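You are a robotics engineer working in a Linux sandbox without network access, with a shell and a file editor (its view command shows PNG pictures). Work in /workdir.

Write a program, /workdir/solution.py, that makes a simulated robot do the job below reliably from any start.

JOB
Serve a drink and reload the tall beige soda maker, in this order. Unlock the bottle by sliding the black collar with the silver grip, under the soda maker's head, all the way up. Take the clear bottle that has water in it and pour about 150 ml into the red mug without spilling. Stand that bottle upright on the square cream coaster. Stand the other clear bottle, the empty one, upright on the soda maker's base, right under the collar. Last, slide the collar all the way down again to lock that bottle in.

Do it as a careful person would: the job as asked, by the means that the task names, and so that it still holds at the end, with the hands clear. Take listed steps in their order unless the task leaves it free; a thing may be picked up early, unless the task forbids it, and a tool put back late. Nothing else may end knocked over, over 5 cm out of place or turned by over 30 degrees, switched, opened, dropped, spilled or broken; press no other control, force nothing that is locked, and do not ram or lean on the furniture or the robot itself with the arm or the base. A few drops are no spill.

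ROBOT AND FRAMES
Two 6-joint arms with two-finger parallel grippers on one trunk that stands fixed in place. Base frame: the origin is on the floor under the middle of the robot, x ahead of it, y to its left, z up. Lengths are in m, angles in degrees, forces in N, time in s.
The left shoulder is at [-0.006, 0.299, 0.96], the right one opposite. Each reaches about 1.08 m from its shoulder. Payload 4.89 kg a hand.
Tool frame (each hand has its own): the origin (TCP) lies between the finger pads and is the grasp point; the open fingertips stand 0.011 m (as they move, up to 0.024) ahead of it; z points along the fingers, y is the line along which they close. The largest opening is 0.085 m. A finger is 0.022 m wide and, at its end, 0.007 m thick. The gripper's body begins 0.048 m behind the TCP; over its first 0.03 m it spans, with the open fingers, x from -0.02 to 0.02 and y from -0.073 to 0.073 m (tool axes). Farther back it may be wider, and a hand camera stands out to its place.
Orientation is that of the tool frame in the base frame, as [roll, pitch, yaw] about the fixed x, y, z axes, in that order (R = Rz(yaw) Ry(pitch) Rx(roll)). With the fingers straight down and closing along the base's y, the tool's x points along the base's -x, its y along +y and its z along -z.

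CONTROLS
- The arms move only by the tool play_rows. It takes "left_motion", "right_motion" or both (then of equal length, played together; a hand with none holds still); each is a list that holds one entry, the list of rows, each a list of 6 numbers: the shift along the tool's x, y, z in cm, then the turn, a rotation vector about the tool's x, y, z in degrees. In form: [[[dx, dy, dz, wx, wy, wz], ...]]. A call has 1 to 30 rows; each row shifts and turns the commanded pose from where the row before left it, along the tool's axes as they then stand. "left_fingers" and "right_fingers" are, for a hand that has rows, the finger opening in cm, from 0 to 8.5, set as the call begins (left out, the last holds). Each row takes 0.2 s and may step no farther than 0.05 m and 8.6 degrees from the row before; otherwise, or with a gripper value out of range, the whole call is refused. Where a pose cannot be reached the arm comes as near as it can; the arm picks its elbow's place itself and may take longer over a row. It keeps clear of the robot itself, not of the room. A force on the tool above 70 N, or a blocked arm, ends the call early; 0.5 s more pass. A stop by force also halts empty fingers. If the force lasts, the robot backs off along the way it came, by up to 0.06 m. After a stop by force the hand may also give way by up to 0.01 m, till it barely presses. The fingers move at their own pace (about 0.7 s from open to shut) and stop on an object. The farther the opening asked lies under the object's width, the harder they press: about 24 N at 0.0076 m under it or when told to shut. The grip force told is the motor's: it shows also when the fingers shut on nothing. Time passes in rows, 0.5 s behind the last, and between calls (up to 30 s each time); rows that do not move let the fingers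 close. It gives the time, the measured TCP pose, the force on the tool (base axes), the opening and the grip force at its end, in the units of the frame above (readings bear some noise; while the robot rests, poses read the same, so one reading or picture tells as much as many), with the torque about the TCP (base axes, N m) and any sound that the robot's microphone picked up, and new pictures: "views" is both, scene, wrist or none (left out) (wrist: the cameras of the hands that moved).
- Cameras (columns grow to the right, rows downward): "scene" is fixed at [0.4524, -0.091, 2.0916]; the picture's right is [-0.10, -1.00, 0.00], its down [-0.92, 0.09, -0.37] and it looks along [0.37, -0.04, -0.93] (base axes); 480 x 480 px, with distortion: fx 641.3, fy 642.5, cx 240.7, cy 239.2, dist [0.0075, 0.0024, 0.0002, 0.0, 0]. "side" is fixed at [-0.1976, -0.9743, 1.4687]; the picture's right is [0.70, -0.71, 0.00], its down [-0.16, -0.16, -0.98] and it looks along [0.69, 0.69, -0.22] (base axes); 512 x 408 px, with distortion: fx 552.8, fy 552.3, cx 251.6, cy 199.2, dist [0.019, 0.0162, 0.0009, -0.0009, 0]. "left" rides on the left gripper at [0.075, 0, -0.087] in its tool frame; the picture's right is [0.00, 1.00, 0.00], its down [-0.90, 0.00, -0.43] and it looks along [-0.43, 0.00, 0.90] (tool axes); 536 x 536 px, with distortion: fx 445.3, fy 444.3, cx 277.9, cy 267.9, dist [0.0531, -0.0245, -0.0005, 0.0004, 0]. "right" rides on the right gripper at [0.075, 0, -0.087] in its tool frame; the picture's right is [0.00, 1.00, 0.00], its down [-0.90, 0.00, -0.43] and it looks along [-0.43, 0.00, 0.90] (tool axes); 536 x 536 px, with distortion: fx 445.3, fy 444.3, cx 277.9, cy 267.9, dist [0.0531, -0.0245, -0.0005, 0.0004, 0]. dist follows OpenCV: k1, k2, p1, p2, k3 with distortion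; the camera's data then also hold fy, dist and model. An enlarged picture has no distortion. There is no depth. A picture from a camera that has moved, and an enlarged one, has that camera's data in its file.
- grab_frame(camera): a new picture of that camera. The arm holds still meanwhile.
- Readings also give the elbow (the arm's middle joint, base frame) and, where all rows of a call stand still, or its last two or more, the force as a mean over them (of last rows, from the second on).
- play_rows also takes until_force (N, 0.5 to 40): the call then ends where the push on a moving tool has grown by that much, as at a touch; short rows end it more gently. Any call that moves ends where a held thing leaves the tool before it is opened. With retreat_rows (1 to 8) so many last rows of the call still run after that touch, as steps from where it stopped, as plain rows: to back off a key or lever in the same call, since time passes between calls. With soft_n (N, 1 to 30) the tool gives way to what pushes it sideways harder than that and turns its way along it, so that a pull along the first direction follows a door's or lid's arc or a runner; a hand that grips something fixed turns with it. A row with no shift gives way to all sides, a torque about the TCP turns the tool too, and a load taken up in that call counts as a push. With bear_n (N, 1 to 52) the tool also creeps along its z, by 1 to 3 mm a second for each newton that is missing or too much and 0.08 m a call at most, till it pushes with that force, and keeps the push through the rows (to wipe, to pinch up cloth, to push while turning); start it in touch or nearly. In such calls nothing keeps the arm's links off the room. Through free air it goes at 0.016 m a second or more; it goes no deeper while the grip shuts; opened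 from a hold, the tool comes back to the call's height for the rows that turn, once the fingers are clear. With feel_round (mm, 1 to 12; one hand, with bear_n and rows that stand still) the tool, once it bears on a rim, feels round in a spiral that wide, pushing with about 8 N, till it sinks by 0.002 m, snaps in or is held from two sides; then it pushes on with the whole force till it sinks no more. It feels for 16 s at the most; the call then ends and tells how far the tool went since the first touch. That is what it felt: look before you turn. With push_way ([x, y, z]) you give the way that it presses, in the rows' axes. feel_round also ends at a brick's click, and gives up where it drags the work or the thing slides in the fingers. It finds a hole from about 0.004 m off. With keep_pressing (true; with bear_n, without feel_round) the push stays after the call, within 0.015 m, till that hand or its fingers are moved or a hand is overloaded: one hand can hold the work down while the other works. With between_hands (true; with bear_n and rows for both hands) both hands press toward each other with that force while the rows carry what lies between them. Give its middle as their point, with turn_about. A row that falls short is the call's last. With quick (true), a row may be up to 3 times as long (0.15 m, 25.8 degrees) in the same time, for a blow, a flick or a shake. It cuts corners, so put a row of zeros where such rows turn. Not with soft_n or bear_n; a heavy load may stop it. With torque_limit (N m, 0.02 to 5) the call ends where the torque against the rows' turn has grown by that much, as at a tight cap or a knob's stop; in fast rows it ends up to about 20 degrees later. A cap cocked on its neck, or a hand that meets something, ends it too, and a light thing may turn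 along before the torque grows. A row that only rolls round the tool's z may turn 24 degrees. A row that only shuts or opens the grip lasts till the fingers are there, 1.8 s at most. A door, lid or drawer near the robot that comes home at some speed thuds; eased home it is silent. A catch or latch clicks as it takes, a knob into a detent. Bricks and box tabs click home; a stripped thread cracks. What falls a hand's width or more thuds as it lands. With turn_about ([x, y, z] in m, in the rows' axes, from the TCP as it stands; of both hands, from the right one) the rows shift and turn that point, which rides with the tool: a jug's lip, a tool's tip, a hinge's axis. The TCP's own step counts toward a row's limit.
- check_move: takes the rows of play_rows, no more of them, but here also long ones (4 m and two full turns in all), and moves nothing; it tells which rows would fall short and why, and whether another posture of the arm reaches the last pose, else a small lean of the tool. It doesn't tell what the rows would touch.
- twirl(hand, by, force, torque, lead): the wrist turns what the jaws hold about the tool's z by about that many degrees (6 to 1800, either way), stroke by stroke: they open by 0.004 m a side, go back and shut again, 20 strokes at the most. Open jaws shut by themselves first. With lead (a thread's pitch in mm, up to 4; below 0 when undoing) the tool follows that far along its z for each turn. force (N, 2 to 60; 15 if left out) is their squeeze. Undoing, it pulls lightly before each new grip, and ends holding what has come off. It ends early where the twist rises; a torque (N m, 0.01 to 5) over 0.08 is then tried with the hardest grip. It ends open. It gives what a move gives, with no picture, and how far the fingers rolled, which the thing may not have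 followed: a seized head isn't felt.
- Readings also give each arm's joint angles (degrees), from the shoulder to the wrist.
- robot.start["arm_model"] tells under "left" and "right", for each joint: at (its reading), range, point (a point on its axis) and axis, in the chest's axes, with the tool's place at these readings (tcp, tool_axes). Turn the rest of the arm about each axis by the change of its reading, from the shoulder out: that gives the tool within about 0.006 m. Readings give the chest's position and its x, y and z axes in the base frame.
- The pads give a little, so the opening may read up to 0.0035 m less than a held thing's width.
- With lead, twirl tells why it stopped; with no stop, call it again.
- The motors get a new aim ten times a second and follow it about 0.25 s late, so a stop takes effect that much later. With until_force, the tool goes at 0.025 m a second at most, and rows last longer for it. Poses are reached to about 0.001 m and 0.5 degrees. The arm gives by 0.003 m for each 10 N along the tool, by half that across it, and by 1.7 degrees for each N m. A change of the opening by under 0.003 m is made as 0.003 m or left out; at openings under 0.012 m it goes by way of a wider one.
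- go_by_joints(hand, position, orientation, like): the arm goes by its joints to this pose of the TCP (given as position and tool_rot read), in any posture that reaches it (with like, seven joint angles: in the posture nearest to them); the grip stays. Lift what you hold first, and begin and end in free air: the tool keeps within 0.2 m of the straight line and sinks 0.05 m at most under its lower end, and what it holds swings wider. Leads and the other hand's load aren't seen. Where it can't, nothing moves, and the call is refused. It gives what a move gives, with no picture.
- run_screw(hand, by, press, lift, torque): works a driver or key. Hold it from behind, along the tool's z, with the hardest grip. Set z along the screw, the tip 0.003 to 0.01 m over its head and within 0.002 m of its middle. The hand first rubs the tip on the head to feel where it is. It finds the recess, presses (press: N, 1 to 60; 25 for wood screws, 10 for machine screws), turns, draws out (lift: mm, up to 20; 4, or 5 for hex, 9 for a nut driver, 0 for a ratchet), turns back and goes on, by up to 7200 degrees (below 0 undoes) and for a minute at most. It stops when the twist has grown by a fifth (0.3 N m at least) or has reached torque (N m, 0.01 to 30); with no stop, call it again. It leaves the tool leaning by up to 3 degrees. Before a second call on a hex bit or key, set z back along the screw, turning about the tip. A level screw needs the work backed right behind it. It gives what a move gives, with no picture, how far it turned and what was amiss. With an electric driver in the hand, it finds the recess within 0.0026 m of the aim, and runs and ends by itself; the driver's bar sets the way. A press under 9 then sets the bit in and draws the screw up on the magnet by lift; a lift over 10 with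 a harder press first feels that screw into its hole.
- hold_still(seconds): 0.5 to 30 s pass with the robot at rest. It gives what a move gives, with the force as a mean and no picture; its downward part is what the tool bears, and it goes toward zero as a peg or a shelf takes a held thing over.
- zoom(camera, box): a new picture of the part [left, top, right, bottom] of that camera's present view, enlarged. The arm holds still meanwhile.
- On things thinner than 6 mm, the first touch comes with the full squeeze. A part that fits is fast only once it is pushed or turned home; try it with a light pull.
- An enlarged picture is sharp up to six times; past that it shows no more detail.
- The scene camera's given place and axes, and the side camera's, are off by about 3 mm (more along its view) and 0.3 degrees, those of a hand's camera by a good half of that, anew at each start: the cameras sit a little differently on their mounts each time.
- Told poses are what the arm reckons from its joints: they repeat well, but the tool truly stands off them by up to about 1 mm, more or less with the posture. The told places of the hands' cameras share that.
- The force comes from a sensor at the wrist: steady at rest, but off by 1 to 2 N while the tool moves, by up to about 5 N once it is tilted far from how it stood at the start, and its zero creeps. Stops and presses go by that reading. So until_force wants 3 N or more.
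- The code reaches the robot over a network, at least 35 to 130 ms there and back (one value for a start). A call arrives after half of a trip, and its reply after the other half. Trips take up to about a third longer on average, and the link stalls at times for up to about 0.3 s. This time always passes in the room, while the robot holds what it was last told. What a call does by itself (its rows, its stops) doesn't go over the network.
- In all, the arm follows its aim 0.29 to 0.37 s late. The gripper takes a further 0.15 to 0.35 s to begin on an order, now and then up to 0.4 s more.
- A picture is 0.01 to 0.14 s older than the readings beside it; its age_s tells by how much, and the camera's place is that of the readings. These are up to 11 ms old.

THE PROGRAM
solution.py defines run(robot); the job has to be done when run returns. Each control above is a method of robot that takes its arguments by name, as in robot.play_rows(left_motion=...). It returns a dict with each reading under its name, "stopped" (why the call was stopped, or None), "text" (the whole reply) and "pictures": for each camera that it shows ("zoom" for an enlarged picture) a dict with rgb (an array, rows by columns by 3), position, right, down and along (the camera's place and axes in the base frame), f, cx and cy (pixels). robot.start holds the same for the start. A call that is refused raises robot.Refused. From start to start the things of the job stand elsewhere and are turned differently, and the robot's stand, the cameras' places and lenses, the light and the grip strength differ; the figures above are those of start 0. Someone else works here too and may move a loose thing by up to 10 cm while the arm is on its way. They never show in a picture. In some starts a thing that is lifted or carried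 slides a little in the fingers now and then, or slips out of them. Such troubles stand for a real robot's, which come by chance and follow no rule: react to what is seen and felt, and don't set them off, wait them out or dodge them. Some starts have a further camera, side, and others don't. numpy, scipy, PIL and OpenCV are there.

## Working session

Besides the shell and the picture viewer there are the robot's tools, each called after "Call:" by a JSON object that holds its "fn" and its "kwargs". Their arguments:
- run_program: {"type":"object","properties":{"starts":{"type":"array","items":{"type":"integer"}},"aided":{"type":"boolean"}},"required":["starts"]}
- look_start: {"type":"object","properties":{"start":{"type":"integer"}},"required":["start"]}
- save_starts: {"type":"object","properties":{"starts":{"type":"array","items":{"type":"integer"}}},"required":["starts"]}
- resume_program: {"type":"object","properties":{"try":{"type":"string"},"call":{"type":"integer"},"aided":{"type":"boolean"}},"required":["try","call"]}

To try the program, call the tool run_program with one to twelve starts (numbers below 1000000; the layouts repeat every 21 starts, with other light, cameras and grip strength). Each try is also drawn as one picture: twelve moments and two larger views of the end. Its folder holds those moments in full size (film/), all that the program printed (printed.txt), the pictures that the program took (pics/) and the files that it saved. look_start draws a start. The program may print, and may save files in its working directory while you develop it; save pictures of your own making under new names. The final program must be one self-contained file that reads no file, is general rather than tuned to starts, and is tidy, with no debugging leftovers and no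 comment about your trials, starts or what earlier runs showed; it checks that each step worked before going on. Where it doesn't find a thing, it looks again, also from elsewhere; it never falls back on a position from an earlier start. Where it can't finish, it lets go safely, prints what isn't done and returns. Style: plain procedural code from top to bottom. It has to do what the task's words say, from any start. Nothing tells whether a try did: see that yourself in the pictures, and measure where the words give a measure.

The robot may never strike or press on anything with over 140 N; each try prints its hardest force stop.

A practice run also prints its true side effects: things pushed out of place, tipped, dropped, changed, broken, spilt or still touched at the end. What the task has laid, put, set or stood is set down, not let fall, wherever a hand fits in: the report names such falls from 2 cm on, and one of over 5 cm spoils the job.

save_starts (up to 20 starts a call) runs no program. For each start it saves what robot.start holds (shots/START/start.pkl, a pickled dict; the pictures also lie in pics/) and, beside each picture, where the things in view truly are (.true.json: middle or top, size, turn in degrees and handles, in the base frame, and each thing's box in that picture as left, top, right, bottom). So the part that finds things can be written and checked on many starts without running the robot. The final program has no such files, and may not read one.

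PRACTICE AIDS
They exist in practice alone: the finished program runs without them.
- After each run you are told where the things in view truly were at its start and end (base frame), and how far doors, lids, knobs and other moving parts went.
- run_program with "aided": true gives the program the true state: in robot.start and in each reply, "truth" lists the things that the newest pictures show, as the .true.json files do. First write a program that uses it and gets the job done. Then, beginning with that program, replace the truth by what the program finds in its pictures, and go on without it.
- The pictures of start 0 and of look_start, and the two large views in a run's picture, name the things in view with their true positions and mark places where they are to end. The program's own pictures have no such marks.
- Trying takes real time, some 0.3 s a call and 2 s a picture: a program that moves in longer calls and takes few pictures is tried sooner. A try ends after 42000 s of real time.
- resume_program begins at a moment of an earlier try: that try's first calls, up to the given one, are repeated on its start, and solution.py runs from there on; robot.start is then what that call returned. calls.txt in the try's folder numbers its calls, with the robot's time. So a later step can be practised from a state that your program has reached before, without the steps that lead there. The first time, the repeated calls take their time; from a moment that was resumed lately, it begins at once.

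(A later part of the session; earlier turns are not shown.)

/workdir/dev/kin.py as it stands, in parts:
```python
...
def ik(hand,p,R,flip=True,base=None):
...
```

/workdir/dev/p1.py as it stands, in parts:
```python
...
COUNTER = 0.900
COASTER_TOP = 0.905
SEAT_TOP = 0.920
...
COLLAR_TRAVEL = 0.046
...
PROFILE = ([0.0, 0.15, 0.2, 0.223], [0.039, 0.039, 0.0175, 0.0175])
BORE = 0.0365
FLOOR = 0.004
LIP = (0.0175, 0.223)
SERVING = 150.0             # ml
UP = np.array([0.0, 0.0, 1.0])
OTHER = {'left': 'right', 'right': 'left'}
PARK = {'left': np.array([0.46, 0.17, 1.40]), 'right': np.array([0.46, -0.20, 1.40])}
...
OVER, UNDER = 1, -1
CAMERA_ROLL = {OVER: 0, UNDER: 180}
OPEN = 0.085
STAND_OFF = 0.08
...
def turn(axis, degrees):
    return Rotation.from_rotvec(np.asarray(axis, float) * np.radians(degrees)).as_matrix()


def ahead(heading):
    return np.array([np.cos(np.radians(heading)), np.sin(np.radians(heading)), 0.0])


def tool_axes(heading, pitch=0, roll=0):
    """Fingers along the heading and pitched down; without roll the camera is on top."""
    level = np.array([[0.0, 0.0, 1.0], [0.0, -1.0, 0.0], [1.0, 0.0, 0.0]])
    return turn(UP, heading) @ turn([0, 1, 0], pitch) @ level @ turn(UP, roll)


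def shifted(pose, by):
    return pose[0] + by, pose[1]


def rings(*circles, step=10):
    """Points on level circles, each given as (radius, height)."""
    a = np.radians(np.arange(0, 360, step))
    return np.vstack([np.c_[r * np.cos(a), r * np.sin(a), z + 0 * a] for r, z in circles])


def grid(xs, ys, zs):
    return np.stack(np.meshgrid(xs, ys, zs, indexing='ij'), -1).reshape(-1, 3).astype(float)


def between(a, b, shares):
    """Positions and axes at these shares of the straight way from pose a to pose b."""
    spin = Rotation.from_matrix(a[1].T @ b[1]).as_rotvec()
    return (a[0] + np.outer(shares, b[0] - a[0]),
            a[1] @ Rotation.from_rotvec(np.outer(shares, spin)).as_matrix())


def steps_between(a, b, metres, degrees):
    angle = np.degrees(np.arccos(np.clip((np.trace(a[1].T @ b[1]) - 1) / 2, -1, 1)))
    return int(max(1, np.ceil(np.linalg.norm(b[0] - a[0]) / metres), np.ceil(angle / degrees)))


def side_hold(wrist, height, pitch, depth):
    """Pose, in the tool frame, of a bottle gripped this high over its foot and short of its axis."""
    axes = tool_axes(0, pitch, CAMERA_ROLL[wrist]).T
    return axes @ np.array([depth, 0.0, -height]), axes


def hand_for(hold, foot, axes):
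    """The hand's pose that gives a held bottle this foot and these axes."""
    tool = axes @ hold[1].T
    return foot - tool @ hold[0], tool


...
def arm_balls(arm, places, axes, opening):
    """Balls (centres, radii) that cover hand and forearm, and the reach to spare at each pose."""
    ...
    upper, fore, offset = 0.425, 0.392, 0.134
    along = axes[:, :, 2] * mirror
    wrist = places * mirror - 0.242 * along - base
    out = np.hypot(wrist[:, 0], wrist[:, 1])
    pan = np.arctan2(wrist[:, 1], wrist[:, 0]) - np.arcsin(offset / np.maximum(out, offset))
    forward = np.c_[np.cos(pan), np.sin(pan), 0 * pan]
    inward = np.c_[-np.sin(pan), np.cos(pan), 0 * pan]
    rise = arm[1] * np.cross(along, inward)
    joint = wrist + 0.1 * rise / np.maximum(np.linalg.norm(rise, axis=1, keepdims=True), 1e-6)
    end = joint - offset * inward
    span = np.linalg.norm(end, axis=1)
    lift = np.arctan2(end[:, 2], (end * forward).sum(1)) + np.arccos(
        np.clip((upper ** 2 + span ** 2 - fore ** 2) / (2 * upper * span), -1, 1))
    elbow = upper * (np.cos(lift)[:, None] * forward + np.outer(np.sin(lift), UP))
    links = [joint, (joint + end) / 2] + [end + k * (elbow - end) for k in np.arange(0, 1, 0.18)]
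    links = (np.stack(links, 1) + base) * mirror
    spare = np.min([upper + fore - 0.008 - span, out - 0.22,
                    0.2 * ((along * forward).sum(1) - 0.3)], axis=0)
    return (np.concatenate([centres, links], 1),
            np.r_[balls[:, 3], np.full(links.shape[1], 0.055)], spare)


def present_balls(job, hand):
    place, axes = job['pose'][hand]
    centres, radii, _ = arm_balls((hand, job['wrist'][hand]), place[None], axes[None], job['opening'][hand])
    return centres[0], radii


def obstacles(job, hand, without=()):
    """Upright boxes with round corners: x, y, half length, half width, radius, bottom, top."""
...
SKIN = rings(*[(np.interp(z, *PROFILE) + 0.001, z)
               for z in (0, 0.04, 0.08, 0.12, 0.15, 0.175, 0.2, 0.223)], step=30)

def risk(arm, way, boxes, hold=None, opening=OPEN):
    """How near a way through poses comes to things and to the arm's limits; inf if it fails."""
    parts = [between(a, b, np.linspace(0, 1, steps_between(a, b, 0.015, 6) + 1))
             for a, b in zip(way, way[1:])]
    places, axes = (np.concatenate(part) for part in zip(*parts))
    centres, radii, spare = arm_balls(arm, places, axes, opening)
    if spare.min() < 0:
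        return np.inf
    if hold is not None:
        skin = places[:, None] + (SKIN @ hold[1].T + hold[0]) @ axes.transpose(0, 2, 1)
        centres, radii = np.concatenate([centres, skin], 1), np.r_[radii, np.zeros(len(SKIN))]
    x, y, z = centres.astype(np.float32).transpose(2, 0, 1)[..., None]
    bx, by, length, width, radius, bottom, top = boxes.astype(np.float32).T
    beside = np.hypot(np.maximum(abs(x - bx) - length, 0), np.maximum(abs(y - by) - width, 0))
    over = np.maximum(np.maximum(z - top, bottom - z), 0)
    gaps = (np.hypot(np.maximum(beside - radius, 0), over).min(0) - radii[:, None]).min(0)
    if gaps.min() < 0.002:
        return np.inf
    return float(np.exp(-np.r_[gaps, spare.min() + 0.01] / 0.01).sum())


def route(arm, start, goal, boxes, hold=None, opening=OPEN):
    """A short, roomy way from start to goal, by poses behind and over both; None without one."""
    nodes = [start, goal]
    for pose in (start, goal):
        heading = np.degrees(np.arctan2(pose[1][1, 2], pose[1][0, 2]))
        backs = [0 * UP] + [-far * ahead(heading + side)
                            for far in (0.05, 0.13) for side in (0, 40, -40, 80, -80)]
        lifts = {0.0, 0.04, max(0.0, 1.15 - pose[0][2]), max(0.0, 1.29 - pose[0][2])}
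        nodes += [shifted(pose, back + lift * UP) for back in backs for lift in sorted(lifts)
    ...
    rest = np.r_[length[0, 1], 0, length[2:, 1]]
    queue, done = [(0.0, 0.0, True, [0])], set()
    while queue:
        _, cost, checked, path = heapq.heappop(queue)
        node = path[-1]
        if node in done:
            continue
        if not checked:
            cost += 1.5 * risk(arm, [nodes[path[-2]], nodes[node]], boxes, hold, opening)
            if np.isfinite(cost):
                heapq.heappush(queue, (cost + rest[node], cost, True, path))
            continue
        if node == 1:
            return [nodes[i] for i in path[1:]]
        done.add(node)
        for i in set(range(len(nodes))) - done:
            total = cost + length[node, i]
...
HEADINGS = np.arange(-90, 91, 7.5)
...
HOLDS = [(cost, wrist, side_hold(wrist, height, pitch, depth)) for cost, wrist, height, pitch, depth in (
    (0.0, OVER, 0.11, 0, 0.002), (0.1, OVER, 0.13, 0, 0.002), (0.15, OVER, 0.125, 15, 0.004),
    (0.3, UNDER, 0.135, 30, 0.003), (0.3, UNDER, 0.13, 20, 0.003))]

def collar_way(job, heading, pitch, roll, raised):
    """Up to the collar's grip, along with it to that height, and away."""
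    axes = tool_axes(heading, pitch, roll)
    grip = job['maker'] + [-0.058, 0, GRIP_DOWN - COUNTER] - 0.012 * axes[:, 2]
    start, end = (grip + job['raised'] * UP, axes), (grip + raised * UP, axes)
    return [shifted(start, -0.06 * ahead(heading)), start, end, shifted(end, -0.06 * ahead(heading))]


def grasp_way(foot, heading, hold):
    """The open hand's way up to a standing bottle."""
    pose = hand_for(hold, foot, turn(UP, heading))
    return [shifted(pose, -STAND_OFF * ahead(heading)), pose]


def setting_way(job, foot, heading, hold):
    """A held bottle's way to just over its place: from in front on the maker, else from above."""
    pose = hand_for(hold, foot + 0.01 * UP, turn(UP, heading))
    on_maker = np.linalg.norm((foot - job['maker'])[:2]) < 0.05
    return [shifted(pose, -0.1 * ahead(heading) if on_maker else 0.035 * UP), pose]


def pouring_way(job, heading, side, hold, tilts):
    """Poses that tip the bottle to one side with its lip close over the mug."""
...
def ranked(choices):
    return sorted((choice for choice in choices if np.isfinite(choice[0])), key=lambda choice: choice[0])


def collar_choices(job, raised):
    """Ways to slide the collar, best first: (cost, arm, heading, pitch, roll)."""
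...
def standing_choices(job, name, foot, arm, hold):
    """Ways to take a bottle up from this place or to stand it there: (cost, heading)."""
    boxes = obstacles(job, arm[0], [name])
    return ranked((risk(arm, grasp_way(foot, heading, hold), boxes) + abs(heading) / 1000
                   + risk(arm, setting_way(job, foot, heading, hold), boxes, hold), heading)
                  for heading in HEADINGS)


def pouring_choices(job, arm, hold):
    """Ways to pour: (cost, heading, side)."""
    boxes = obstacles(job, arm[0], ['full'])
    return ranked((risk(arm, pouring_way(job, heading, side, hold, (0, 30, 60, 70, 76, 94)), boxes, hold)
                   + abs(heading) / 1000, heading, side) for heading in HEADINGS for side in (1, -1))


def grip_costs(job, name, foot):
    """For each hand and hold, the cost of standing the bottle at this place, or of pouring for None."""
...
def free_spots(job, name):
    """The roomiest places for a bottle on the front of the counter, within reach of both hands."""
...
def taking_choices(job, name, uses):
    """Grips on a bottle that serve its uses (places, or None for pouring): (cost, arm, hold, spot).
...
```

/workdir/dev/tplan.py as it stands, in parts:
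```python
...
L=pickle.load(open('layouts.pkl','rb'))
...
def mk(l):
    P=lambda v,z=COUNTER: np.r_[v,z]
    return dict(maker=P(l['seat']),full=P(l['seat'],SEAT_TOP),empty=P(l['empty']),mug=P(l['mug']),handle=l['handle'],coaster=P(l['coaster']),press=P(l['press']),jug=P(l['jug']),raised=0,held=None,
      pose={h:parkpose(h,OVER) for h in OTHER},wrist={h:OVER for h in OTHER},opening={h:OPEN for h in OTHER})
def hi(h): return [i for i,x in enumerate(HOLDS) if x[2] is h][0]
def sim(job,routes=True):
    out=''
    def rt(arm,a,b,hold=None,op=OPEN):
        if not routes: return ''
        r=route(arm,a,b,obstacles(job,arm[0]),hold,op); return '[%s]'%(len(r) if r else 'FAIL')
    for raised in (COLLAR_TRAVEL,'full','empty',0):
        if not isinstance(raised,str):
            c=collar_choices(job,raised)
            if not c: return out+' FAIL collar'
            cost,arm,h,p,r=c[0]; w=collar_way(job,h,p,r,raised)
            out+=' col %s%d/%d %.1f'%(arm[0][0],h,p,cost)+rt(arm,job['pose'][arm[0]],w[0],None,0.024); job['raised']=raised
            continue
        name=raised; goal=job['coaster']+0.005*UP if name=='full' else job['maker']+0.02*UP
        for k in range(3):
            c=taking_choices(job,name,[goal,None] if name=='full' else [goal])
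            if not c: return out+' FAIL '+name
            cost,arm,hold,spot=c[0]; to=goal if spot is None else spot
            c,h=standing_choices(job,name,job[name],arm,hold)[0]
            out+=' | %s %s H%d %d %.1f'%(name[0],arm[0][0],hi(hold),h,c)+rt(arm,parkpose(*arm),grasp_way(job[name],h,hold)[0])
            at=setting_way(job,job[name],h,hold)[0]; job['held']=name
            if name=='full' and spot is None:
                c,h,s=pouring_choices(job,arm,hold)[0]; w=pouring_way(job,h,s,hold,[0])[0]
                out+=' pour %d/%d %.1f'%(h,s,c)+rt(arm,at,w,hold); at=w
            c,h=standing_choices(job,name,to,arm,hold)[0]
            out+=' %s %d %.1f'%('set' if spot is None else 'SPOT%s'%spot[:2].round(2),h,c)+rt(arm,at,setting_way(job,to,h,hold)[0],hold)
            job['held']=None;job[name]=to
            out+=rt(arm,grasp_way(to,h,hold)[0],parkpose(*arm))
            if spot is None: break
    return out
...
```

```bash
cd /workdir/dev; cat > t7.py <<'E'
from tplan import *
import p1
def gaps(arm,way,boxes,hold=None,opening=OPEN):
    parts=[between(a,b,np.linspace(0,1,steps_between(a,b,0.015,6)+1)) for a,b in zip(way,way[1:])]
    places,axes=(np.concatenate(p) for p in zip(*parts))
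    c,r,sp=arm_balls(arm,places,axes,opening)
    x,y,z=c.transpose(2,0,1)[...,None];bx,by,l,w,rad,bo,top=boxes.T
    be=np.hypot(np.maximum(abs(x-bx)-l,0),np.maximum(abs(y-by)-w,0));ov=np.maximum(np.maximum(z-top,bo-z),0)
    g=np.hypot(np.maximum(be-rad,0),ov).min(0)-r[:,None]
    i,j=np.unravel_index(g.argmin(),g.shape)
    return '%d ball%d box%s reach %d'%(g.min()*1000,i,boxes[j,[0,1,6]].round(2),sp.min()*1000)
if __name__=='__main__':
    job=mk(L[18]);job['raised']=0.046;job['full']=job['coaster']+0.005*UP
    print(L[18])
    for hand in OTHER:
        for k,(c,wr,hold) in enumerate(HOLDS+[(0,UNDER,side_hold(UNDER,0.14,38,0.003)),(0,UNDER,side_hold(UNDER,0.21,45,0.0))]):
            b=obstacles(job,hand,['empty'])
            res=[(gaps((hand,wr),grasp_way(job['empty'],h,hold),b),h) for h in HEADINGS]
            res=[r for r in res if int(r[0].split()[-1])>0]
            print(hand,k,sorted(res,key=lambda r:-int(r[0].split()[0]))[:2])
E
python t7.py
```

```text
{'seat': [0.918, 0.07], 'empty': [0.964, -0.1], 'mug': [np.float64(0.659), np.float64(-0.26)], 'handle': 7.0, 'coaster': [0.806, -0.082], 'press': [np.float64(1.0), np.float64(-0.245)], 'jug': [np.float64(0.7), np.float64(-0.525)]}
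left 0 [('-22 ball4 box[ 0.81 -0.08  1.07] reach 4', np.float64(-37.5)), ('-22 ball4 box[ 0.81 -0.08  1.07] reach 7', np.float64(-30.0))]
left 1 [('-22 ball4 box[ 0.81 -0.08  1.07] reach 3', np.float64(-30.0))]
left 2 []
left 3 [('0 ball8 box[ 0.81 -0.08  1.07] reach 19', np.float64(-52.5)), ('-3 ball14 box[0.92 0.07 1.24] reach 8', np.float64(-60.0))]
left 4 [('3 ball3 box[1.02 0.07 1.3 ] reach 12', np.float64(-60.0)), ('0 ball8 box[ 0.81 -0.08  1.07] reach 24', np.float64(-52.5))]
left 5 [('-19 ball14 box[0.89 0.07 1.21] reach 13', np.float64(-45.0)), ('-22 ball9 box[ 0.81 -0.08  1.09] reach 17', np.float64(-37.5))]
left 6 []
right 0 [('0 ball3 box[ 1.   -0.24  1.05] reach 59', np.float64(45.0)), ('-10 ball3 box[ 1.   -0.24  1.05] reach 40', np.float64(52.5))]
right 1 [('0 ball3 box[ 1.   -0.24  1.05] reach 55', np.float64(45.0)), ('-4 ball8 box[ 0.81 -0.08  1.07] reach 70', np.float64(37.5))]
right 2 [('0 ball3 box[ 1.   -0.24  1.05] reach 3', np.float64(45.0)), ('-4 ball8 box[ 0.81 -0.08  1.07] reach 21', np.float64(37.5))]
right 3 [('0 ball21 box[ 0.7  -0.52  1.03] reach 58', np.float64(45.0)), ('-4 ball3 box[ 0.81 -0.08  1.07] reach 78', np.float64(37.5))]
right 4 [('-20 ball19 box[ 0.66 -0.26  0.99] reach 107', np.float64(30.0)), ('-22 ball11 box[ 0.81 -0.08  1.07] reach 123', np.float64(15.0))]
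right 5 [('3 ball9 box[ 1.06 -0.24  1.4 ] reach 50', np.float64(45.0)), ('-4 ball3 box[ 0.81 -0.08  1.07] reach 67', np.float64(37.5))]
right 6 [('9 ball8 box[ 1.06 -0.24  1.4 ] reach 53', np.float64(37.5)), ('8 ball3 box[ 0.81 -0.08  1.13] reach 58', np.float64(30.0))]
```

```bash
cd /workdir/dev; python - <<'E'
s=open('p1.py').read()
s=s.replace("""    spare = np.min([upper + fore - 0.008 - span, out - 0.22,
                    0.2 * ((along * forward).sum(1) - 0.3)], axis=0)
""","""    spare = np.min([upper + fore - 0.008 - span, out - 0.2, 0.2 * (bend - 0.3),
                    0.5 * (along * forward).sum(1)], axis=0)
""")
s=s.replace("""    joint = wrist + 0.1 * rise / np.maximum(np.linalg.norm(rise, axis=1, keepdims=True), 1e-6)
""","""    bend = np.linalg.norm(rise, axis=1)
    joint = wrist + 0.1 * rise / np.maximum(bend, 1e-6)[:, None]
""")
a=s.index("def risk(");b=s.index("def route(")
s=s[:a]+'''def risk(arm, way, boxes, hold=None, opening=OPEN, leaving=False):
    """How near a way through poses comes to things and to the arm's limits; inf if it fails.

    A hand that is leaving a tight place may be as near to things as it is at first.
    """
    parts = [between(a, b, np.linspace(0, 1, steps_between(a, b, 0.015, 6) + 1))
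             for a, b in zip(way, way[1:])]
    places, axes = (np.concatenate(part) for part in zip(*parts))
    centres, radii, spare = arm_balls(arm, places, axes, opening)
    if spare.min() < (min(0, spare[0]) if leaving else 0):
        return np.inf
    if hold is not None:
        skin = places[:, None] + (SKIN @ hold[1].T + hold[0]) @ axes.transpose(0, 2, 1)
        centres, radii = np.concatenate([centres, skin], 1), np.r_[radii, np.zeros(len(SKIN))]
    x, y, z = centres.astype(np.float32).transpose(2, 0, 1)[..., None]
    bx, by, length, width, radius, bottom, top = boxes.astype(np.float32).T
    beside = np.hypot(np.maximum(abs(x - bx) - length, 0), np.maximum(abs(y - by) - width, 0)) - radius
    over = np.maximum(z - top, bottom - z)
    gaps = np.hypot(np.maximum(beside, 0), np.maximum(over, 0)) + np.minimum(np.maximum(beside, over), 0)
    gaps = (gaps - radii[:, None]).min(1)
    if (gaps < (np.minimum(0.002, gaps[0] - 0.0005) if leaving else 0.002)).any():
        return np.inf
    return float(np.exp(-np.r_[gaps.min(0), spare.min() + 0.01].clip(0) / 0.01).sum())


'''+s[b:]
s=s.replace("[nodes[path[-2]], nodes[node]], boxes, hold, opening)","[nodes[i] for i in path[-2:]], boxes, hold, opening, len(path) == 2)")
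s=s.replace("(0.3, UNDER, 0.135, 30, 0.003), (0.3, UNDER, 0.13, 20, 0.003))]","(0.3, UNDER, 0.135, 30, 0.003), (0.3, UNDER, 0.13, 20, 0.003), (2.0, UNDER, 0.21, 45, 0.0))]")
s+='''

def uses_of(job, name):
    """Where a bottle is to stand in the end, and None for the pouring that it still has to do."""
    if name == 'empty':
        return [job['maker'] + (SEAT_TOP - COUNTER) * UP]
    return [job['coaster'] + (COASTER_TOP - COUNTER) * UP] + [None] * (not job['served'])


def spot_aside(job):
    """Where to stand the empty bottle beforehand if the full one will shut it in; else None."""
    def cost(state, name):
        choices = taking_choices(state, name, uses_of(state, name))
        return choices[0][0] if choices else np.inf

    def total(spot):
        now = dict(job, empty=spot)
        return cost(now, 'full') + cost(dict(now, full=uses_of(job, 'full')[0]), 'empty')

    staying = total(job['empty'])
    if staying < 7.0:
        return None
    start = grip_costs(job, 'empty', job['empty'])
    choices = ranked(((start + grip_costs(job, 'empty', spot)).min() + total(spot), spot)
                     for spot in free_spots(job, 'empty')[:4])
    return choices[0][1] if choices and choices[0][0] < staying else None
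'''
open('p1.py','w').write(s)
s=open('tplan.py').read()
s=s.replace("held=None,\n","held=None,served=False,\n")
s=s.replace("        for k in range(3):","""        if name=='full':
            sp=spot_aside(job)
            if sp is not None: out+=' ASIDE%s'%sp[:2].round(2); job['empty']=sp
        for k in range(3):""")
open('tplan.py','w').write(s)
E
cat > p2.py <<'E'


# ---------------------------------------------------------------- seeing

# A model is a list of convex parts: (points, tests, parts that hide its outline). A test weighs
# how log red, green and blue change from outside the outline to at least some depth (m) inside.
GLASS = [((-3.0, 0.0, 0.0), 0.0), ((-9.0, 4.5, 4.5), 0.012)]
DARK = [((-0.5, -0.5, -0.5), 0.0)]
PALE = [((-2.5, 0.0, 2.5), 0.005), ((0.0, 0.0, 2.0), 0.0)]
GREY = [((-3.0, 3.0, 0.0), 0.0)]
RED = [((3.0, -3.0, 0.0), 0.0), ((5.0, -7.5, 2.5), 0.005)]

BODY = rings((0.039, 0.0), (0.039, 0.15), (0.0175, 0.2))
NECK = rings((0.0175, 0.2), (0.0175, 0.223))
BOTTLE = [(BODY, GLASS, [NECK]), (NECK, GLASS, [BODY])]
WATER = [(rings((BORE - 0.001, 0.0)), [((-3.0, -1.0, 0.0), 0.0)], [])]
COLLAR = [(rings((0.024, 0.241), (0.024, 0.279)), DARK, [])]
GAS_KEY = [(rings((0.02, 0.4), (0.02, 0.41)) + [0.015, 0, 0], DARK, [])]
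MUG_BODY = rings((0.036, 0.0), (0.04, 0.01), (0.04, 0.085))
MODELS = {
    'mug': [(rings((0.0365, 0.085)), GREY, []), (MUG_BODY, RED, [rings((0.043, 0.085))])],
    'coaster': [(grid([-0.045, 0.045], [-0.045, 0.045], [0.0, 0.005]), PALE, [])],
    'press': [(rings((0.05, 0.148)), [((-2.5, 0.0, 2.5), 0.0)], [])],
    'jug': [(rings((0.044, 0.13)), PALE, []), (rings((0.044, 0.13), (0.05, 0.03), (0.045, 0.0)), PALE, [])],
    'full': BOTTLE, 'empty': BOTTLE}
ENOUGH = {'maker': 0.7, 'mug': 0.5, 'coaster': 0.6, 'press': 0.9, 'jug': 0.5, 'full': 0.5, 'empty': 0.5}


def project(picture, points):
    rays = points - picture['position']
    depth = np.maximum(rays @ picture['along'], 0.005)
    x, y = rays @ picture['right'] / depth, rays @ picture['down'] / depth
    k1, k2, p1, p2, k3 = picture.get('dist', np.zeros(5))
    r = np.minimum(x * x + y * y, 1.0)
    bulge = 1 + r * (k1 + r * (k2 + r * k3))
    x, y = x * bulge + 2 * p1 * x * y + p2 * (r + 2 * x * x), y * bulge + p1 * (r + 2 * y * y) + 2 * p2 * x * y
    return np.stack([picture['cx'] + picture['f'] * x,
                     picture['cy'] + picture.get('fy', picture['f']) * y], -1).astype(np.float32)


def prepare(job, picture):
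    """Add the log colours to a picture, blanked where the arms are in the way."""
    picture = {key: value if np.isscalar(value) else np.asarray(value)
               for key, value in picture.items() if value is not None}
    picture['log'] = cv2.GaussianBlur(np.log(picture['rgb'].astype(np.float32) + 6), (0, 0), 1.0)
    hidden = np.zeros(picture['rgb'].shape[:2], np.uint8)
    for hand in OTHER:
        for centre, radius in zip(*present_balls(job, hand)):
            if (centre - picture['position']) @ picture['along'] > radius + 0.02:
                shell = centre + radius * BALL
                cv2.fillConvexPoly(hidden, cv2.convexHull(project(picture, shell)).astype(np.int32), 1)
    picture['log'][hidden > 0] = np.nan
    return picture


BALL = rings((0.5, -0.87), (0.87, -0.5), (1.0, 0.0), (0.87, 0.5), (0.5, 0.87), step=30)


def colours(picture, pixels):
    return cv2.remap(picture['log'], pixels.astype(np.float32), None, cv2.INTER_LINEAR,
                     borderValue=(np.nan,) * 3)


def outside(picture, points, part):
    """Which of the points show outside a convex part."""
    hull = cv2.convexHull(project(picture, part))
    return np.array([cv2.pointPolygonTest(hull, (float(u), float(v)), True) < 0.5
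                     for u, v in project(picture, points)])


def outline(picture, part, count=72):
    """Points evenly along a convex part's outline, and the outward direction in the picture at each."""
    pixels = project(picture, part)
    hull = cv2.convexHull(pixels, returnPoints=False).ravel()
    hull = np.r_[hull, hull[0]]
    edges = np.diff(pixels[hull], axis=0)
    lengths = np.maximum(np.linalg.norm(edges, axis=1), 1e-6)
    ends = np.r_[0, np.cumsum(lengths)]
    marks = (np.arange(count) + 0.5) * ends[-1] / count
    i = np.searchsorted(ends, marks) - 1
    share = ((marks - ends[i]) / lengths[i])[:, None]
    return (part[hull[i]] * (1 - share) + part[hull[i + 1]] * share,
            np.c_[edges[i, 1], -edges[i, 0]] / lengths[i, None])


def match(picture, model, place, shifts, gap, axes=np.eye(3)):
    """How well the model's outline shows, up to 1, at each shift from a place."""
    total, count = np.zeros(len(shifts)), 1e-6
    for part, tests, covers in model:
        points, normals = outline(picture, part @ axes.T + place)
        scale = picture['f'] / np.linalg.norm(points.mean(0) - picture['position'])
        for cover in covers:
            keep = outside(picture, points, cover @ axes.T + place)
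            points, normals = points[keep], normals[keep]
            if not keep.any():
                break
        else:
            pixels = project(picture, points + shifts[:, None])
            around = colours(picture, pixels + max(1.3, gap * scale) * normals)
            steps = [(colours(picture, pixels - max(1.3, max(gap, depth) * scale) * normals) - around)
                     @ np.float32(weights) for weights, depth in tests]
            total += np.nansum(np.tanh(np.min(steps, axis=0)), axis=1)
            count += len(points)
    return total / count


def square(radius, step):
    marks = np.arange(-radius, radius + 1e-9, step)
    return grid(marks, marks, [0.0])


def refine(pictures, model, place, axes=np.eye(3)):
    """Where the model fits best close to a place; near pictures count most."""
    for radius, step, gap in ((0.009, 0.0015, 0.003), (0.003, 0.0003, 0.0012)):
        shifts = square(radius, step)
        fit = sum(match(picture, model, place, shifts, gap, axes)
                  / np.linalg.norm(picture['position'] - place) for picture in pictures)
        place = place + shifts[fit.argmax()]
    return place


def model_of(job, name):
    if name == 'maker':
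        return [(part + job['raised'] * UP, tests, covers) for part, tests, covers in COLLAR] + GAS_KEY
    return MODELS[name]


def search(job, name, pictures, tiles):
    """The place on these 10 cm tiles where a thing shows best: (score, place, axes)."""
    model, shifts = model_of(job, name), square(0.05, 0.005)
    others = [job[other] for other in ('full', 'empty', 'maker') if other in job and other != job['held']
              and other != name and {name, other} != {'full', 'maker'} and name != 'maker']
    others = [place for place in others if np.linalg.norm((place - job.get(name, -UP))[:2]) > 0.03]
    best = (-np.inf, None, None)
    for tile, angle in itertools.product(tiles, range(0, 90, 10) if name == 'coaster' else [0]):
        axes = turn(UP, angle)
        scores = sum(match(picture, model, tile, shifts, 0.005, axes) for picture in pictures)
        for place in others:
            scores[np.linalg.norm((tile + shifts - place)[:, :2], axis=1) < 0.06] = -1
        if name in job:
            scores += 0.15 * (np.linalg.norm(tile + shifts - job[name], axis=1) < 0.015)
        if scores.max() > best[0]:
            best = (scores.max(), tile + shifts[scores.argmax()], axes)
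    return best


def handle_heading(pictures, mug):
    """The side of the mug on which its red handle shows."""
    bar = grid([0.062, 0.073], [0.0], [0.03, 0.045, 0.06, 0.068])
    headings = np.arange(0, 360, 7.5)
    scores = np.zeros(len(headings))
    for picture, (i, heading) in itertools.product(pictures, enumerate(headings)):
        points = bar @ turn(UP, heading).T + mug
        redness = colours(picture, project(picture, points)[None])[0] @ [1.0, -1.5, 0.5]
        scores[i] += np.nansum(np.tanh(4 * (redness - 0.5)) * outside(picture, points, MUG_BODY + mug))
    return headings[scores.argmax()]


def held_pose(job):
    place, axes = job['pose'][job['working']]
    return place + axes @ job['hold'][0], axes @ job['hold'][1]


def fit_hold(job, pictures):
    """The held bottle's slide (m, own axes) and swing between the pads (degrees), and the score."""
    foot, axes = held_pose(job)
    pads = job['pose'][job['working']]

    def pose(change):
        swing = turn(pads[1][:, 1], change[3] * 400)
        return pads[0] + swing @ (foot + axes @ change[:3] - pads[0]), swing @ axes

    def misfit(change, gap):
        place, turned = pose(change)
        return -sum(match(picture, BOTTLE, place, np.zeros((1, 3)), gap, turned)[0] for picture in pictures)

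    starts = [np.array([0, 0, slide, swing / 400]) for slide in np.arange(-0.045, 0.02, 0.005)
              for swing in range(-15, 16, 5)]
    change = min(starts, key=lambda start: misfit(start, 0.005) + 0.5 * np.abs(start).sum())
    for gap in (0.004, 0.002):
        change = minimize(misfit, change, args=(gap,), method='Nelder-Mead', options={
            'initial_simplex': change + np.vstack([np.zeros(4), gap * np.eye(4)]),
            'xatol': 1e-4, 'fatol': 1e-3}).x
    return change * [1, 1, 1, 400], -misfit(change, 0.005)


def water_in(pictures, foot):
    """The millilitres in an upright bottle, by the height of the water's dark surface, and the score."""
    levels = np.arange(0.015, 0.165, 0.0004)
    scores = sum(match(picture, WATER, foot + 0.09 * UP, np.outer(levels - 0.09, UP), 0.0015)
                 for picture in pictures)
    return (levels[scores.argmax()] - FLOOR) * np.pi * BORE ** 2 * 1e6, scores.max()


def tilt_that_keeps(volume):
    """The tilt at which the bottle keeps just so many millilitres."""
    cell = 0.002
    across = np.arange(-0.04, 0.04, cell) + cell / 2
    x, y, z = grid(across, across, np.arange(FLOOR, LIP[1], cell) + cell / 2).T
    wall = PROFILE[1][0] - BORE
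    inside = np.hypot(x, y) < np.interp(z, *PROFILE) - wall
    tilts = np.radians(np.arange(100, 50, -1.0))
    kept = [((LIP[1] - z[inside]) * np.cos(tilt) > (LIP[0] - wall - x[inside]) * np.sin(tilt)).sum()
            for tilt in tilts]
    return np.degrees(np.interp(volume, np.array(kept) * cell ** 3 * 1e6, tilts))
E
cat > p3.py <<'E'


# ---------------------------------------------------------------- moving

def command(job, control, **arguments):
    """Call one of the robot's controls and note the readings."""
    reply = getattr(job['robot'], control)(**arguments)
    for hand in OTHER:
        if hand + '_position' in reply:
            axes = Rotation.from_euler('xyz', reply[hand + '_tool_rot'], degrees=True).as_matrix()
            job['pose'][hand] = (np.array(reply[hand + '_position']), axes)
            job['opening'][hand] = reply[hand + '_grip_width']
    dbg_reply(job, control, arguments, reply)  #DBG
    return reply


def play(job, hand, poses, **options):
    """One row for each pose."""
    rows = [[*(100 * a[1].T @ (b[0] - a[0])), *Rotation.from_matrix(a[1].T @ b[1]).as_rotvec(degrees=True)]
            for a, b in zip([job['pose'][hand]] + poses, poses)]
    return command(job, 'play_rows', **{hand + '_motion': [np.array(rows).tolist()]}, **options)


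def move(job, hand, pose, step=0.04, **options):
    """Go straight to a pose, easing in and out, by at most about that step a row."""
    start = job['pose'][hand]
    count = min(30, steps_between(start, pose, step / 1.5, 5) + 1)
    shares = np.arange(1, count + 1) / count
    return play(job, hand, list(zip(*between(start, pose, shares ** 2 * (3 - 2 * shares)))), **options)


def reach(job, hand, pose, step=0.04):
    """Move, and make sure that the hand got there."""
    for _ in range(2):
        stopped = move(job, hand, pose, step)['stopped']
        if stopped:
            raise RuntimeError(f'the {hand} hand was stopped: {stopped}')
        if steps_between(job['pose'][hand], pose, 0.003, 1.5) == 1:
            return
    raise RuntimeError(f'the {hand} hand fell short of its pose')


def fingers(job, hand, opening):
    command(job, 'play_rows', **{hand + '_motion': [[[0] * 6] * 3], hand + '_fingers': 100 * opening})
    return job['opening'][hand]


def force_up(reply, hand):
    return reply.get(hand + '_mean force', reply[hand + '_contact_force'])[2]


def watching(arm, target, offset=(0, 0, 0)):
    """A pose out of the way, from which the hand's camera faces the target."""
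    hand, wrist = arm
    place = PARK[hand] + np.multiply(offset, [1, 1 if hand == 'left' else -1, 1])
    sight = target - place - ([-0.05, 0, 0.1] if wrist == OVER else [-0.1, 0, 0.05])
    heading = np.clip(np.degrees(np.arctan2(sight[1], sight[0])), -35, 35)
    pitch = np.degrees(np.arctan2(-sight[2], np.hypot(*sight[:2]))) - 21 * wrist
    return place, tool_axes(heading, np.clip(pitch, 5, 70), CAMERA_ROLL[wrist])


def resting(arm):
    return watching(arm, np.array([0.9, -0.03 if arm[0] == 'left' else -0.25, COUNTER]))


def take_posture(job, arm):
    """Swing a free hand to its resting pose, with the wrist joint over or under the tool."""
    place, axes = resting(arm)
    like = [0, -10, 0, 70, 10, -90, 0] if arm[1] == OVER else [0, -10, 0, 70, 90, 90, 0]
    with warnings.catch_warnings(action='ignore'):
        orientation = Rotation.from_matrix(axes).as_euler('xyz', degrees=True)
    command(job, 'go_by_joints', hand=arm[0], position=place.tolist(), orientation=orientation.tolist(), like=like)
    job['wrist'][arm[0]] = arm[1]
    reach(job, arm[0], (place, axes))


def follow_route(job, arm, goal):
    """Go to a pose by a way that is clear; False if there is none."""
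    hand = arm[0]
    hold = job['hold'] if job['held'] and hand == job['working'] else None
    way = route(arm, job['pose'][hand], goal, obstacles(job, hand), hold, job['opening'][hand])
    for pose in way or []:
        reach(job, hand, pose)
    return way is not None


def park(job):
    """Take the working hand out of the way."""
    if job['working']:
        arm = (job['working'], job['wrist'][job['working']])
        if not follow_route(job, arm, resting(arm)):
            raise RuntimeError(f'the {arm[0]} hand has no clear way back')
        job['working'] = None


def travel(job, arm, goal):
    """Put this arm to work and bring it to a pose; False if it has no clear way there."""
    hand, wrist = arm
    if job['working'] != hand or job['wrist'][hand] != wrist:
        park(job)
    if job['wrist'][hand] != wrist:
        take_posture(job, arm)
    job['working'] = hand
    return follow_route(job, arm, goal)


# ---------------------------------------------------------------- looking

TILES = grid(np.arange(0.67, 1.1, 0.1), np.arange(-0.65, 0.26, 0.1), [COUNTER])
VIEWPOINTS = [(0, 0, 0), (0.03, 0.2, 0.0), (0.08, -0.06, 0.1)]


def pictures_of(job, target, offset=(0, 0, 0), cameras=('left', 'right', 'scene')):
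    """Turn the free hands' cameras on a target and take pictures."""
    for hand in OTHER:
        if hand != job['working'] and hand in cameras and target is not None:
            arm = (hand, job['wrist'][hand])
            pose = watching(arm, target, offset)
            if steps_between(job['pose'][hand], pose, 0.01, 8) > 1:
                follow_route(job, arm, pose)
    return [prepare(job, command(job, 'grab_frame', camera=camera)['pictures'][camera]) for camera in cameras]


def note_place(job, name, pictures, tiles):
    """Look for a thing in pictures and note where it stands; False if it doesn't show."""
    score, place, axes = search(job, name, pictures, tiles)
    dbg_found(job, name, pictures, score, place, axes)  #DBG
    if score < ENOUGH[name]:
        return False
    model = model_of(job, name)
    place = refine(pictures, model, place, axes)
    showing = [np.linalg.norm(picture['position'] - place) for picture in pictures
               if match(picture, model, place, square(0.004, 0.004), 0.005, axes).max() > 0.25]
    distance = min(showing, default=2.0)
    if name not in job or distance < 1.4 * job['range'][name] or np.linalg.norm(place - job[name]) > 0.009:
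        job[name], job['range'][name] = place, distance
        if name == 'mug':
            job['handle'] = handle_heading(pictures, place)
    dbg_place(job, name, place, distance)  #DBG
    return True


def find(job, name):
    """Look for a thing around its last place, then all over and from elsewhere; how far it has moved."""
    last = job.get(name)
    for offset in VIEWPOINTS:
        pictures = pictures_of(job, np.array([0.85, -0.1, COUNTER]) if last is None
                               else last + (0.2 if name == 'maker' else 0.05) * UP, offset)
        near = last is not None and note_place(job, name, pictures, last + square(0.1, 0.1))
        if near or note_place(job, name, pictures, TILES):
            return 0.0 if last is None else np.linalg.norm(job[name] - last)
    raise RuntimeError(f'the {name} bottle was not found' if name in ('full', 'empty')
                       else f'the {name} was not found')


def survey(job):
    """Find everything on the counter."""
    pictures = pictures_of(job, None)
    for name in ('maker', 'mug', 'coaster', 'empty'):
        note_place(job, name, pictures, TILES)
    note_place(job, 'press', pictures, TILES[TILES[:, 0] > 0.9])
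    note_place(job, 'jug', pictures, TILES[(TILES[:, 0] < 0.9) & (TILES[:, 1] < -0.3)])
    for name in ('maker', 'mug', 'coaster', 'empty'):
        if name not in job:
            find(job, name)
    job['full'], job['range']['full'] = uses_of(job, 'empty')[0], job['range']['maker']


def check_hold(job):
    """Make sure that the bottle is in the hand and note how it sits there; the pictures."""
    pictures = pictures_of(job, held_pose(job)[0] + 0.1 * UP, cameras=tuple(OTHER))
    change, score = fit_hold(job, pictures)
    dbg_hold(job, pictures, change, score)  #DBG
    if score > 0.4 and (np.linalg.norm(change[[0, 2]]) > 0.004 or abs(change[3]) > 2.5):
        foot, axes = job['hold']
        swing = turn([0, 1, 0], change[3])
        job['hold'] = (swing @ (foot + axes @ (change[:3] * [1, 0, 1])), swing @ axes)
    return pictures


# ---------------------------------------------------------------- the collar

def collar_height(job, pictures):
    """How far the collar is raised."""
    lifts = np.arange(-0.01, COLLAR_TRAVEL + 0.01, 0.0005)
    shifts = grid([0.0], np.arange(-0.002, 0.0021, 0.001), lifts)
    fit = sum(match(picture, COLLAR, job['maker'], shifts, 0.0015)
              / np.linalg.norm(picture['position'] - job['maker']) for picture in pictures)
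    return shifts[fit.argmax(), 2]


def slide_collar(job, raised):
    """Pinch the silver grip and slide the collar to that end of its travel."""
    sign = 1 if raised else -1
    for _ in range(5):
        for _, arm, heading, pitch, roll in collar_choices(job, raised)[:6]:
            if travel(job, arm, collar_way(job, heading, pitch, roll, raised)[0]):
                break
        else:
            raise RuntimeError('no clear way to the collar')
        hand = arm[0]
        if find(job, 'maker') > 0.012:
            continue
        way = collar_way(job, heading, pitch, roll, raised)
        fingers(job, hand, 0.024)
        reach(job, hand, way[0])
        reach(job, hand, way[1], 0.015)
        free = force_up(command(job, 'hold_still', seconds=0.5), hand)
        if 0.005 < fingers(job, hand, 0.004) < 0.015:
            dbg_collar(job, hand, way, free)  #DBG
            move(job, hand, way[2], 0.005, until_force=40)
            dbg_collar(job, hand, way, free)  #DBG
            for _ in range(3):
                short = sign * (way[2][0][2] - job['pose'][hand][0][2]) + 0.001
                if short < 0.0004:
                    break
                move(job, hand, shifted(job['pose'][hand], sign * min(short, 0.003) * UP))
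                dbg_collar(job, hand, way, free)  #DBG
            for _ in range(4):
                push = force_up(command(job, 'hold_still', seconds=0.5), hand) - free
                if abs(push) < 2.5:
                    break
                move(job, hand, shifted(job['pose'][hand], np.clip(0.00015 * push, -0.003, 0.003) * UP))
                dbg_collar(job, hand, way, free)  #DBG
        fingers(job, hand, 0.022)
        reach(job, hand, shifted(job['pose'][hand], -0.06 * ahead(heading)), 0.015)
        height = collar_height(job, pictures_of(job, job['maker'] + 0.2 * UP, cameras=tuple(OTHER)))
        print('   collar height %.1f' % (1000 * height), dbg_truth(job, 'collar'))  #DBG
        done = abs(height - raised) < 0.004
        job['raised'] = raised if done else height
        if done:
            find(job, 'maker')
            fingers(job, hand, 0.024)
            return
    raise RuntimeError('the collar did not slide to its end')


# ---------------------------------------------------------------- the bottles

def take(job, name, uses):
    """Take up a bottle with a grip that suits its uses; the spot to stand it on first, if need be."""
    for _ in range(6):
        for _, arm, hold, spot in taking_choices(job, name, uses)[:4]:
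            heading = standing_choices(job, name, job[name], arm, hold)[0][1]
            if travel(job, arm, shifted(grasp_way(job[name], heading, hold)[0], 0 * UP)):
                break
        else:
            raise RuntimeError(f'no clear way to the {name} bottle')
        hand = arm[0]
        print('take', name, arm, [i for i, h in enumerate(HOLDS) if h[2] is hold], heading, spot)  #DBG
        if job['opening'][hand] < OPEN - 0.002:
            fingers(job, hand, OPEN)
        if find(job, name) > 0.012:
            continue
        back, grasp = grasp_way(job[name], heading, hold)
        reach(job, hand, back)
        reach(job, hand, grasp, 0.015)
        width = 2 * np.interp(-(hold[1].T @ hold[0])[2], *PROFILE)
        if abs(fingers(job, hand, 0.0) - width) < 0.008:
            job['held'], job['hold'] = name, hold
            out, lifted = setting_way(job, job[name], heading, hold)
            reach(job, hand, lifted, 0.004)
            reach(job, hand, out, 0.015)
            check_hold(job)
            return spot
        fingers(job, hand, OPEN)
        reach(job, hand, back, 0.015)
    raise RuntimeError(f'the {name} bottle could not be gripped')


def lower_and_let_go(job, foot, heading):
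    """Lower the held bottle till it stands, open the hand and draw it back."""
    hand = job['working']
    lowest = hand_for(job['hold'], foot - 0.012 * UP, turn(UP, heading))
    count = min(30, steps_between(job['pose'][hand], lowest, 0.001, 1))
    reply = play(job, hand, list(zip(*between(job['pose'][hand], lowest, np.arange(1, count + 1) / count))),
                 until_force=3.5)
    print('   touch', reply['stopped'], 'foot %.1f' % (1000 * (held_pose(job)[0] - foot)[2]), reply[hand + '_contact_force'])  #DBG
    if not reply['stopped']:
        raise RuntimeError(f'the {job["held"]} bottle found no ground')
    job['released'] = job['pose'][hand]
    fingers(job, hand, OPEN)
    job[job['held']], job['range'][job['held']], job['held'] = foot, 2.0, None
    reach(job, hand, shifted(job['pose'][hand], -STAND_OFF * ahead(heading)), 0.015)


def stand(job, base, spot=None):
    """Stand the held bottle on the coaster or the maker, or on a spot; the heading, or None if it can't."""
    name, hand = job['held'], job['working']
    arm = (hand, job['wrist'][hand])
    for _ in range(5):
        foot = uses_of(job, name)[0] if base else spot
        for _, heading in standing_choices(job, name, foot, arm, job['hold'])[:4]:
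            if travel(job, arm, setting_way(job, foot, heading, job['hold'])[0]):
                break
        else:
            return None
        print('stand', name, base, heading)  #DBG
        if not base or find(job, base) < 0.012:
            break
    check_hold(job)
    foot = uses_of(job, name)[0] if base else spot
    for pose in setting_way(job, foot, heading, job['hold']):
        reach(job, hand, pose, 0.015)
    lower_and_let_go(job, foot, heading)
    find(job, name)
    return heading


def stand_anywhere(job):
    if all(stand(job, None, spot) is None for spot in free_spots(job, job['held'])):
        raise RuntimeError(f'no room to set the {job["held"]} bottle down')


def fetch(job, name, uses):
    """Get a bottle into a hand that can use it, if need be by way of a spot on the counter."""
    for _ in range(3):
        spot = take(job, name, uses)
        if spot is None:
            return
        if stand(job, None, spot) is None:
            stand_anywhere(job)
    raise RuntimeError(f'no grip on the {name} bottle serves')


def deliver(job, name, base):
    """Stand a bottle on its base; the hand's heading there."""
    for _ in range(3):
        if not job['held']:
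            fetch(job, name, uses_of(job, name))
        heading = stand(job, base)
        if heading is None:
            stand_anywhere(job)
        elif np.linalg.norm(job[name] - uses_of(job, name)[0]) < 0.015:
            return heading
    raise RuntimeError(f'the {name} bottle does not stand on the {base}')


def neck_offset(job):
    """The shift that brings the empty bottle right under the collar, from close-ups of both."""
    sides, offsets = [], []
    middle = job['maker'] + 0.24 * UP
    for hand, picture in zip(OTHER, pictures_of(job, middle, cameras=tuple(OTHER))):
        u, v = project(picture, middle)
        half = 0.1 * picture['f'] / np.linalg.norm(middle - picture['position'])
        box = [int(u - half), int(v - half), int(u + half), int(v + half)]
        close = prepare(job, command(job, 'zoom', camera=hand, box=box)['pictures']['zoom'])
        side = np.cross(UP, middle - close['position'])
        side /= np.linalg.norm(side)
        collar, neck = (refine([close], model, place) for model, place in (
            (model_of(job, 'maker')[:1], job['maker']), (BOTTLE, job['empty'])))
        sides.append(side[:2])
        offsets.append(side @ (collar - neck))
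    return np.r_[np.linalg.solve(sides, offsets), 0.0]


def centre_bottle(job, heading):
    """Check that the empty bottle stands right under the collar, and shift it if not."""
    arm, foot = (job['working'], job['wrist'][job['working']]), uses_of(job, 'empty')[0]
    for tries_left in (2, 1, 0):
        park(job)
        offset = neck_offset(job)
        print('   neck offset', (offset * 1000).round(1), 'true', dbg_truth(job, 'offset'))  #DBG
        if np.linalg.norm(offset) < (0.002 if tries_left else 0.005):
            return
        grasp = job['released']
        if not tries_left or not travel(job, arm, shifted(grasp, -STAND_OFF * ahead(heading))):
            break
        reach(job, arm[0], grasp, 0.015)
        fingers(job, arm[0], 0.0)
        job['held'] = 'empty'
        reach(job, arm[0], shifted(grasp, 0.005 * UP), 0.004)
        reach(job, arm[0], shifted(grasp, 0.005 * UP + offset), 0.004)
        lower_and_let_go(job, np.r_[held_pose(job)[0][:2], foot[2]], heading)
    raise RuntimeError('the empty bottle does not stand right under the collar')


# ---------------------------------------------------------------- pouring

def water_held(job):
    pictures = check_hold(job)
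    volume, score = water_in(pictures, held_pose(job)[0])
    print('   water %.0f score %.2f' % (volume, score), [np.round(water_in([p], held_pose(job)[0]), 2) for p in pictures])  #DBG
    if score < 0.15:
        raise RuntimeError('the water level does not show')
    return volume


def tip(job, heading, side, volume, wanted):
    """Tip the bottle till about so much has run out, as felt by its weight, and right it again."""
    hand = job['working']

    def tilt_through(tilts):
        reply = play(job, hand, pouring_way(job, heading, side, job['hold'], tilts))
        if reply['stopped']:
            raise RuntimeError(f'the pouring was stopped: {reply["stopped"]}')
        return reply

    def weigh():
        reply = command(job, 'hold_still', seconds=0.5)
        return reply['t'], -force_up(reply, hand) / 0.00981

    brink, tilt = tilt_that_keeps(volume) - 4, tilt_that_keeps(volume - wanted - 70)
    eased = (1 - np.cos(np.linspace(0, np.pi, 25)[1:])) / 2
    tilt_through(brink * eased)
    r = tilt_through(np.linspace(brink, tilt, int((tilt - brink) / 1.5) + 2)[1:])
    print('   tilt %.1f -> %.1f' % (brink + 4, tilt), r['t'], -force_up(r, hand) / 0.00981)  #DBG
    log = [weigh()]
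    for _ in range(12):
        log.append(weigh())
        first, rate = ((a[1] - b[1]) / (b[0] - a[0]) for a, b in (log[:2], log[-2:]))
        missing = wanted - (1.9 * first + log[0][1] - log[-1][1] + 0.9 * rate)
        if missing < 0.8 * rate or rate < 2:
            time.sleep(float(np.clip(missing / max(rate, 2), 0, 1)))
            break
    print('   log', [(round(t - r['t'], 2), round(w, 1)) for t, w in log], 'missing %.0f' % missing)  #DBG
    back = np.linspace(tilt, brink, 6)[1:]
    tilt_through(np.r_[back, brink * (1 - np.sin(np.linspace(0, np.pi / 2, 25)[1:]) ** 1.5)])


def serve(job):
    """Pour a serving into the mug, and check it by the water left in the bottle."""
    before = None
    for _ in range(7):
        if not job['held']:
            fetch(job, 'full', uses_of(job, 'full'))
        arm = (job['working'], job['wrist'][job['working']])
        for _, heading, side in pouring_choices(job, arm, job['hold'])[:4]:
            if travel(job, arm, pouring_way(job, heading, side, job['hold'], [0])[0]):
                break
        else:
            stand_anywhere(job)
            continue
        print('pour', heading, side)  #DBG
        if find(job, 'mug') > 0.012:
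            continue
        volume = water_held(job)
        before = before or volume
        reach(job, arm[0], pouring_way(job, heading, side, job['hold'], [0])[0])
        tip(job, heading, side, volume, SERVING - (before - volume))
        poured = before - water_held(job)
        print('   POURED %.0f' % poured)  #DBG
        if poured > SERVING - 18:
            job['served'] = True
            return poured
    raise RuntimeError('the mug did not get its serving')


# ---------------------------------------------------------------- the job

def give_up(job):
    """Set down what is held and take the hands away, as far as that can be done."""
    for action in (stand_anywhere, park):
        try:
            if job['held'] or action is park:
                action(job)
        except (RuntimeError, job['robot'].Refused) as trouble:
            print('While clearing up:', trouble)


def run(robot):
    job = {'robot': robot, 'pose': {}, 'opening': {}, 'wrist': {}, 'range': {}, 'working': None,
           'held': None, 'hold': None, 'raised': 0.0, 'served': False}
    to_do = ['unlock the bottle', 'pour the drink', 'stand the bottle on the coaster',
             'stand the empty bottle under the collar', 'lock it in']
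    try:
        for hand in OTHER:
            take_posture(job, (hand, OVER))
        survey(job)

        slide_collar(job, COLLAR_TRAVEL)
        to_do.pop(0)

        spot = spot_aside(job)
        if spot is not None:
            fetch(job, 'empty', [spot])
            if stand(job, None, spot) is None:
                stand_anywhere(job)
        poured = serve(job)
        to_do.pop(0)

        deliver(job, 'full', 'coaster')
        to_do.pop(0)

        centre_bottle(job, deliver(job, 'empty', 'maker'))
        to_do.pop(0)

        slide_collar(job, 0.0)
        to_do.pop(0)
        park(job)
        print(f'Done: about {poured:.0f} ml served, and the soda maker is reloaded.')
    except (RuntimeError, robot.Refused) as trouble:
        print(f'Stopped: {trouble}. Not done: {"; ".join(to_do) or "clear the hands"}.')
        give_up(job)
    dbg_end(job)  #DBG
E
cat > dbg.py <<'E'


import pickle
DBG = {'truth': {}, 'calls': [], 'looks': [], 'n': 0}
def dbg_reply(job, control, arguments, reply):
    DBG['n'] += 1
    DBG['calls'].append((control, arguments, {k: v for k, v in reply.items() if k != 'pictures'}))
    if control in ('grab_frame', 'zoom'):
        p = list(reply['pictures'].values())[0]
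        DBG['looks'].append((DBG['n'], arguments['camera'], {k: (dict(v) if isinstance(v, dict) else v) for k, v in job.items() if k != 'robot'}, reply.get('truth')))
    T = DBG['truth']
    for t in reply.get('truth') or []:
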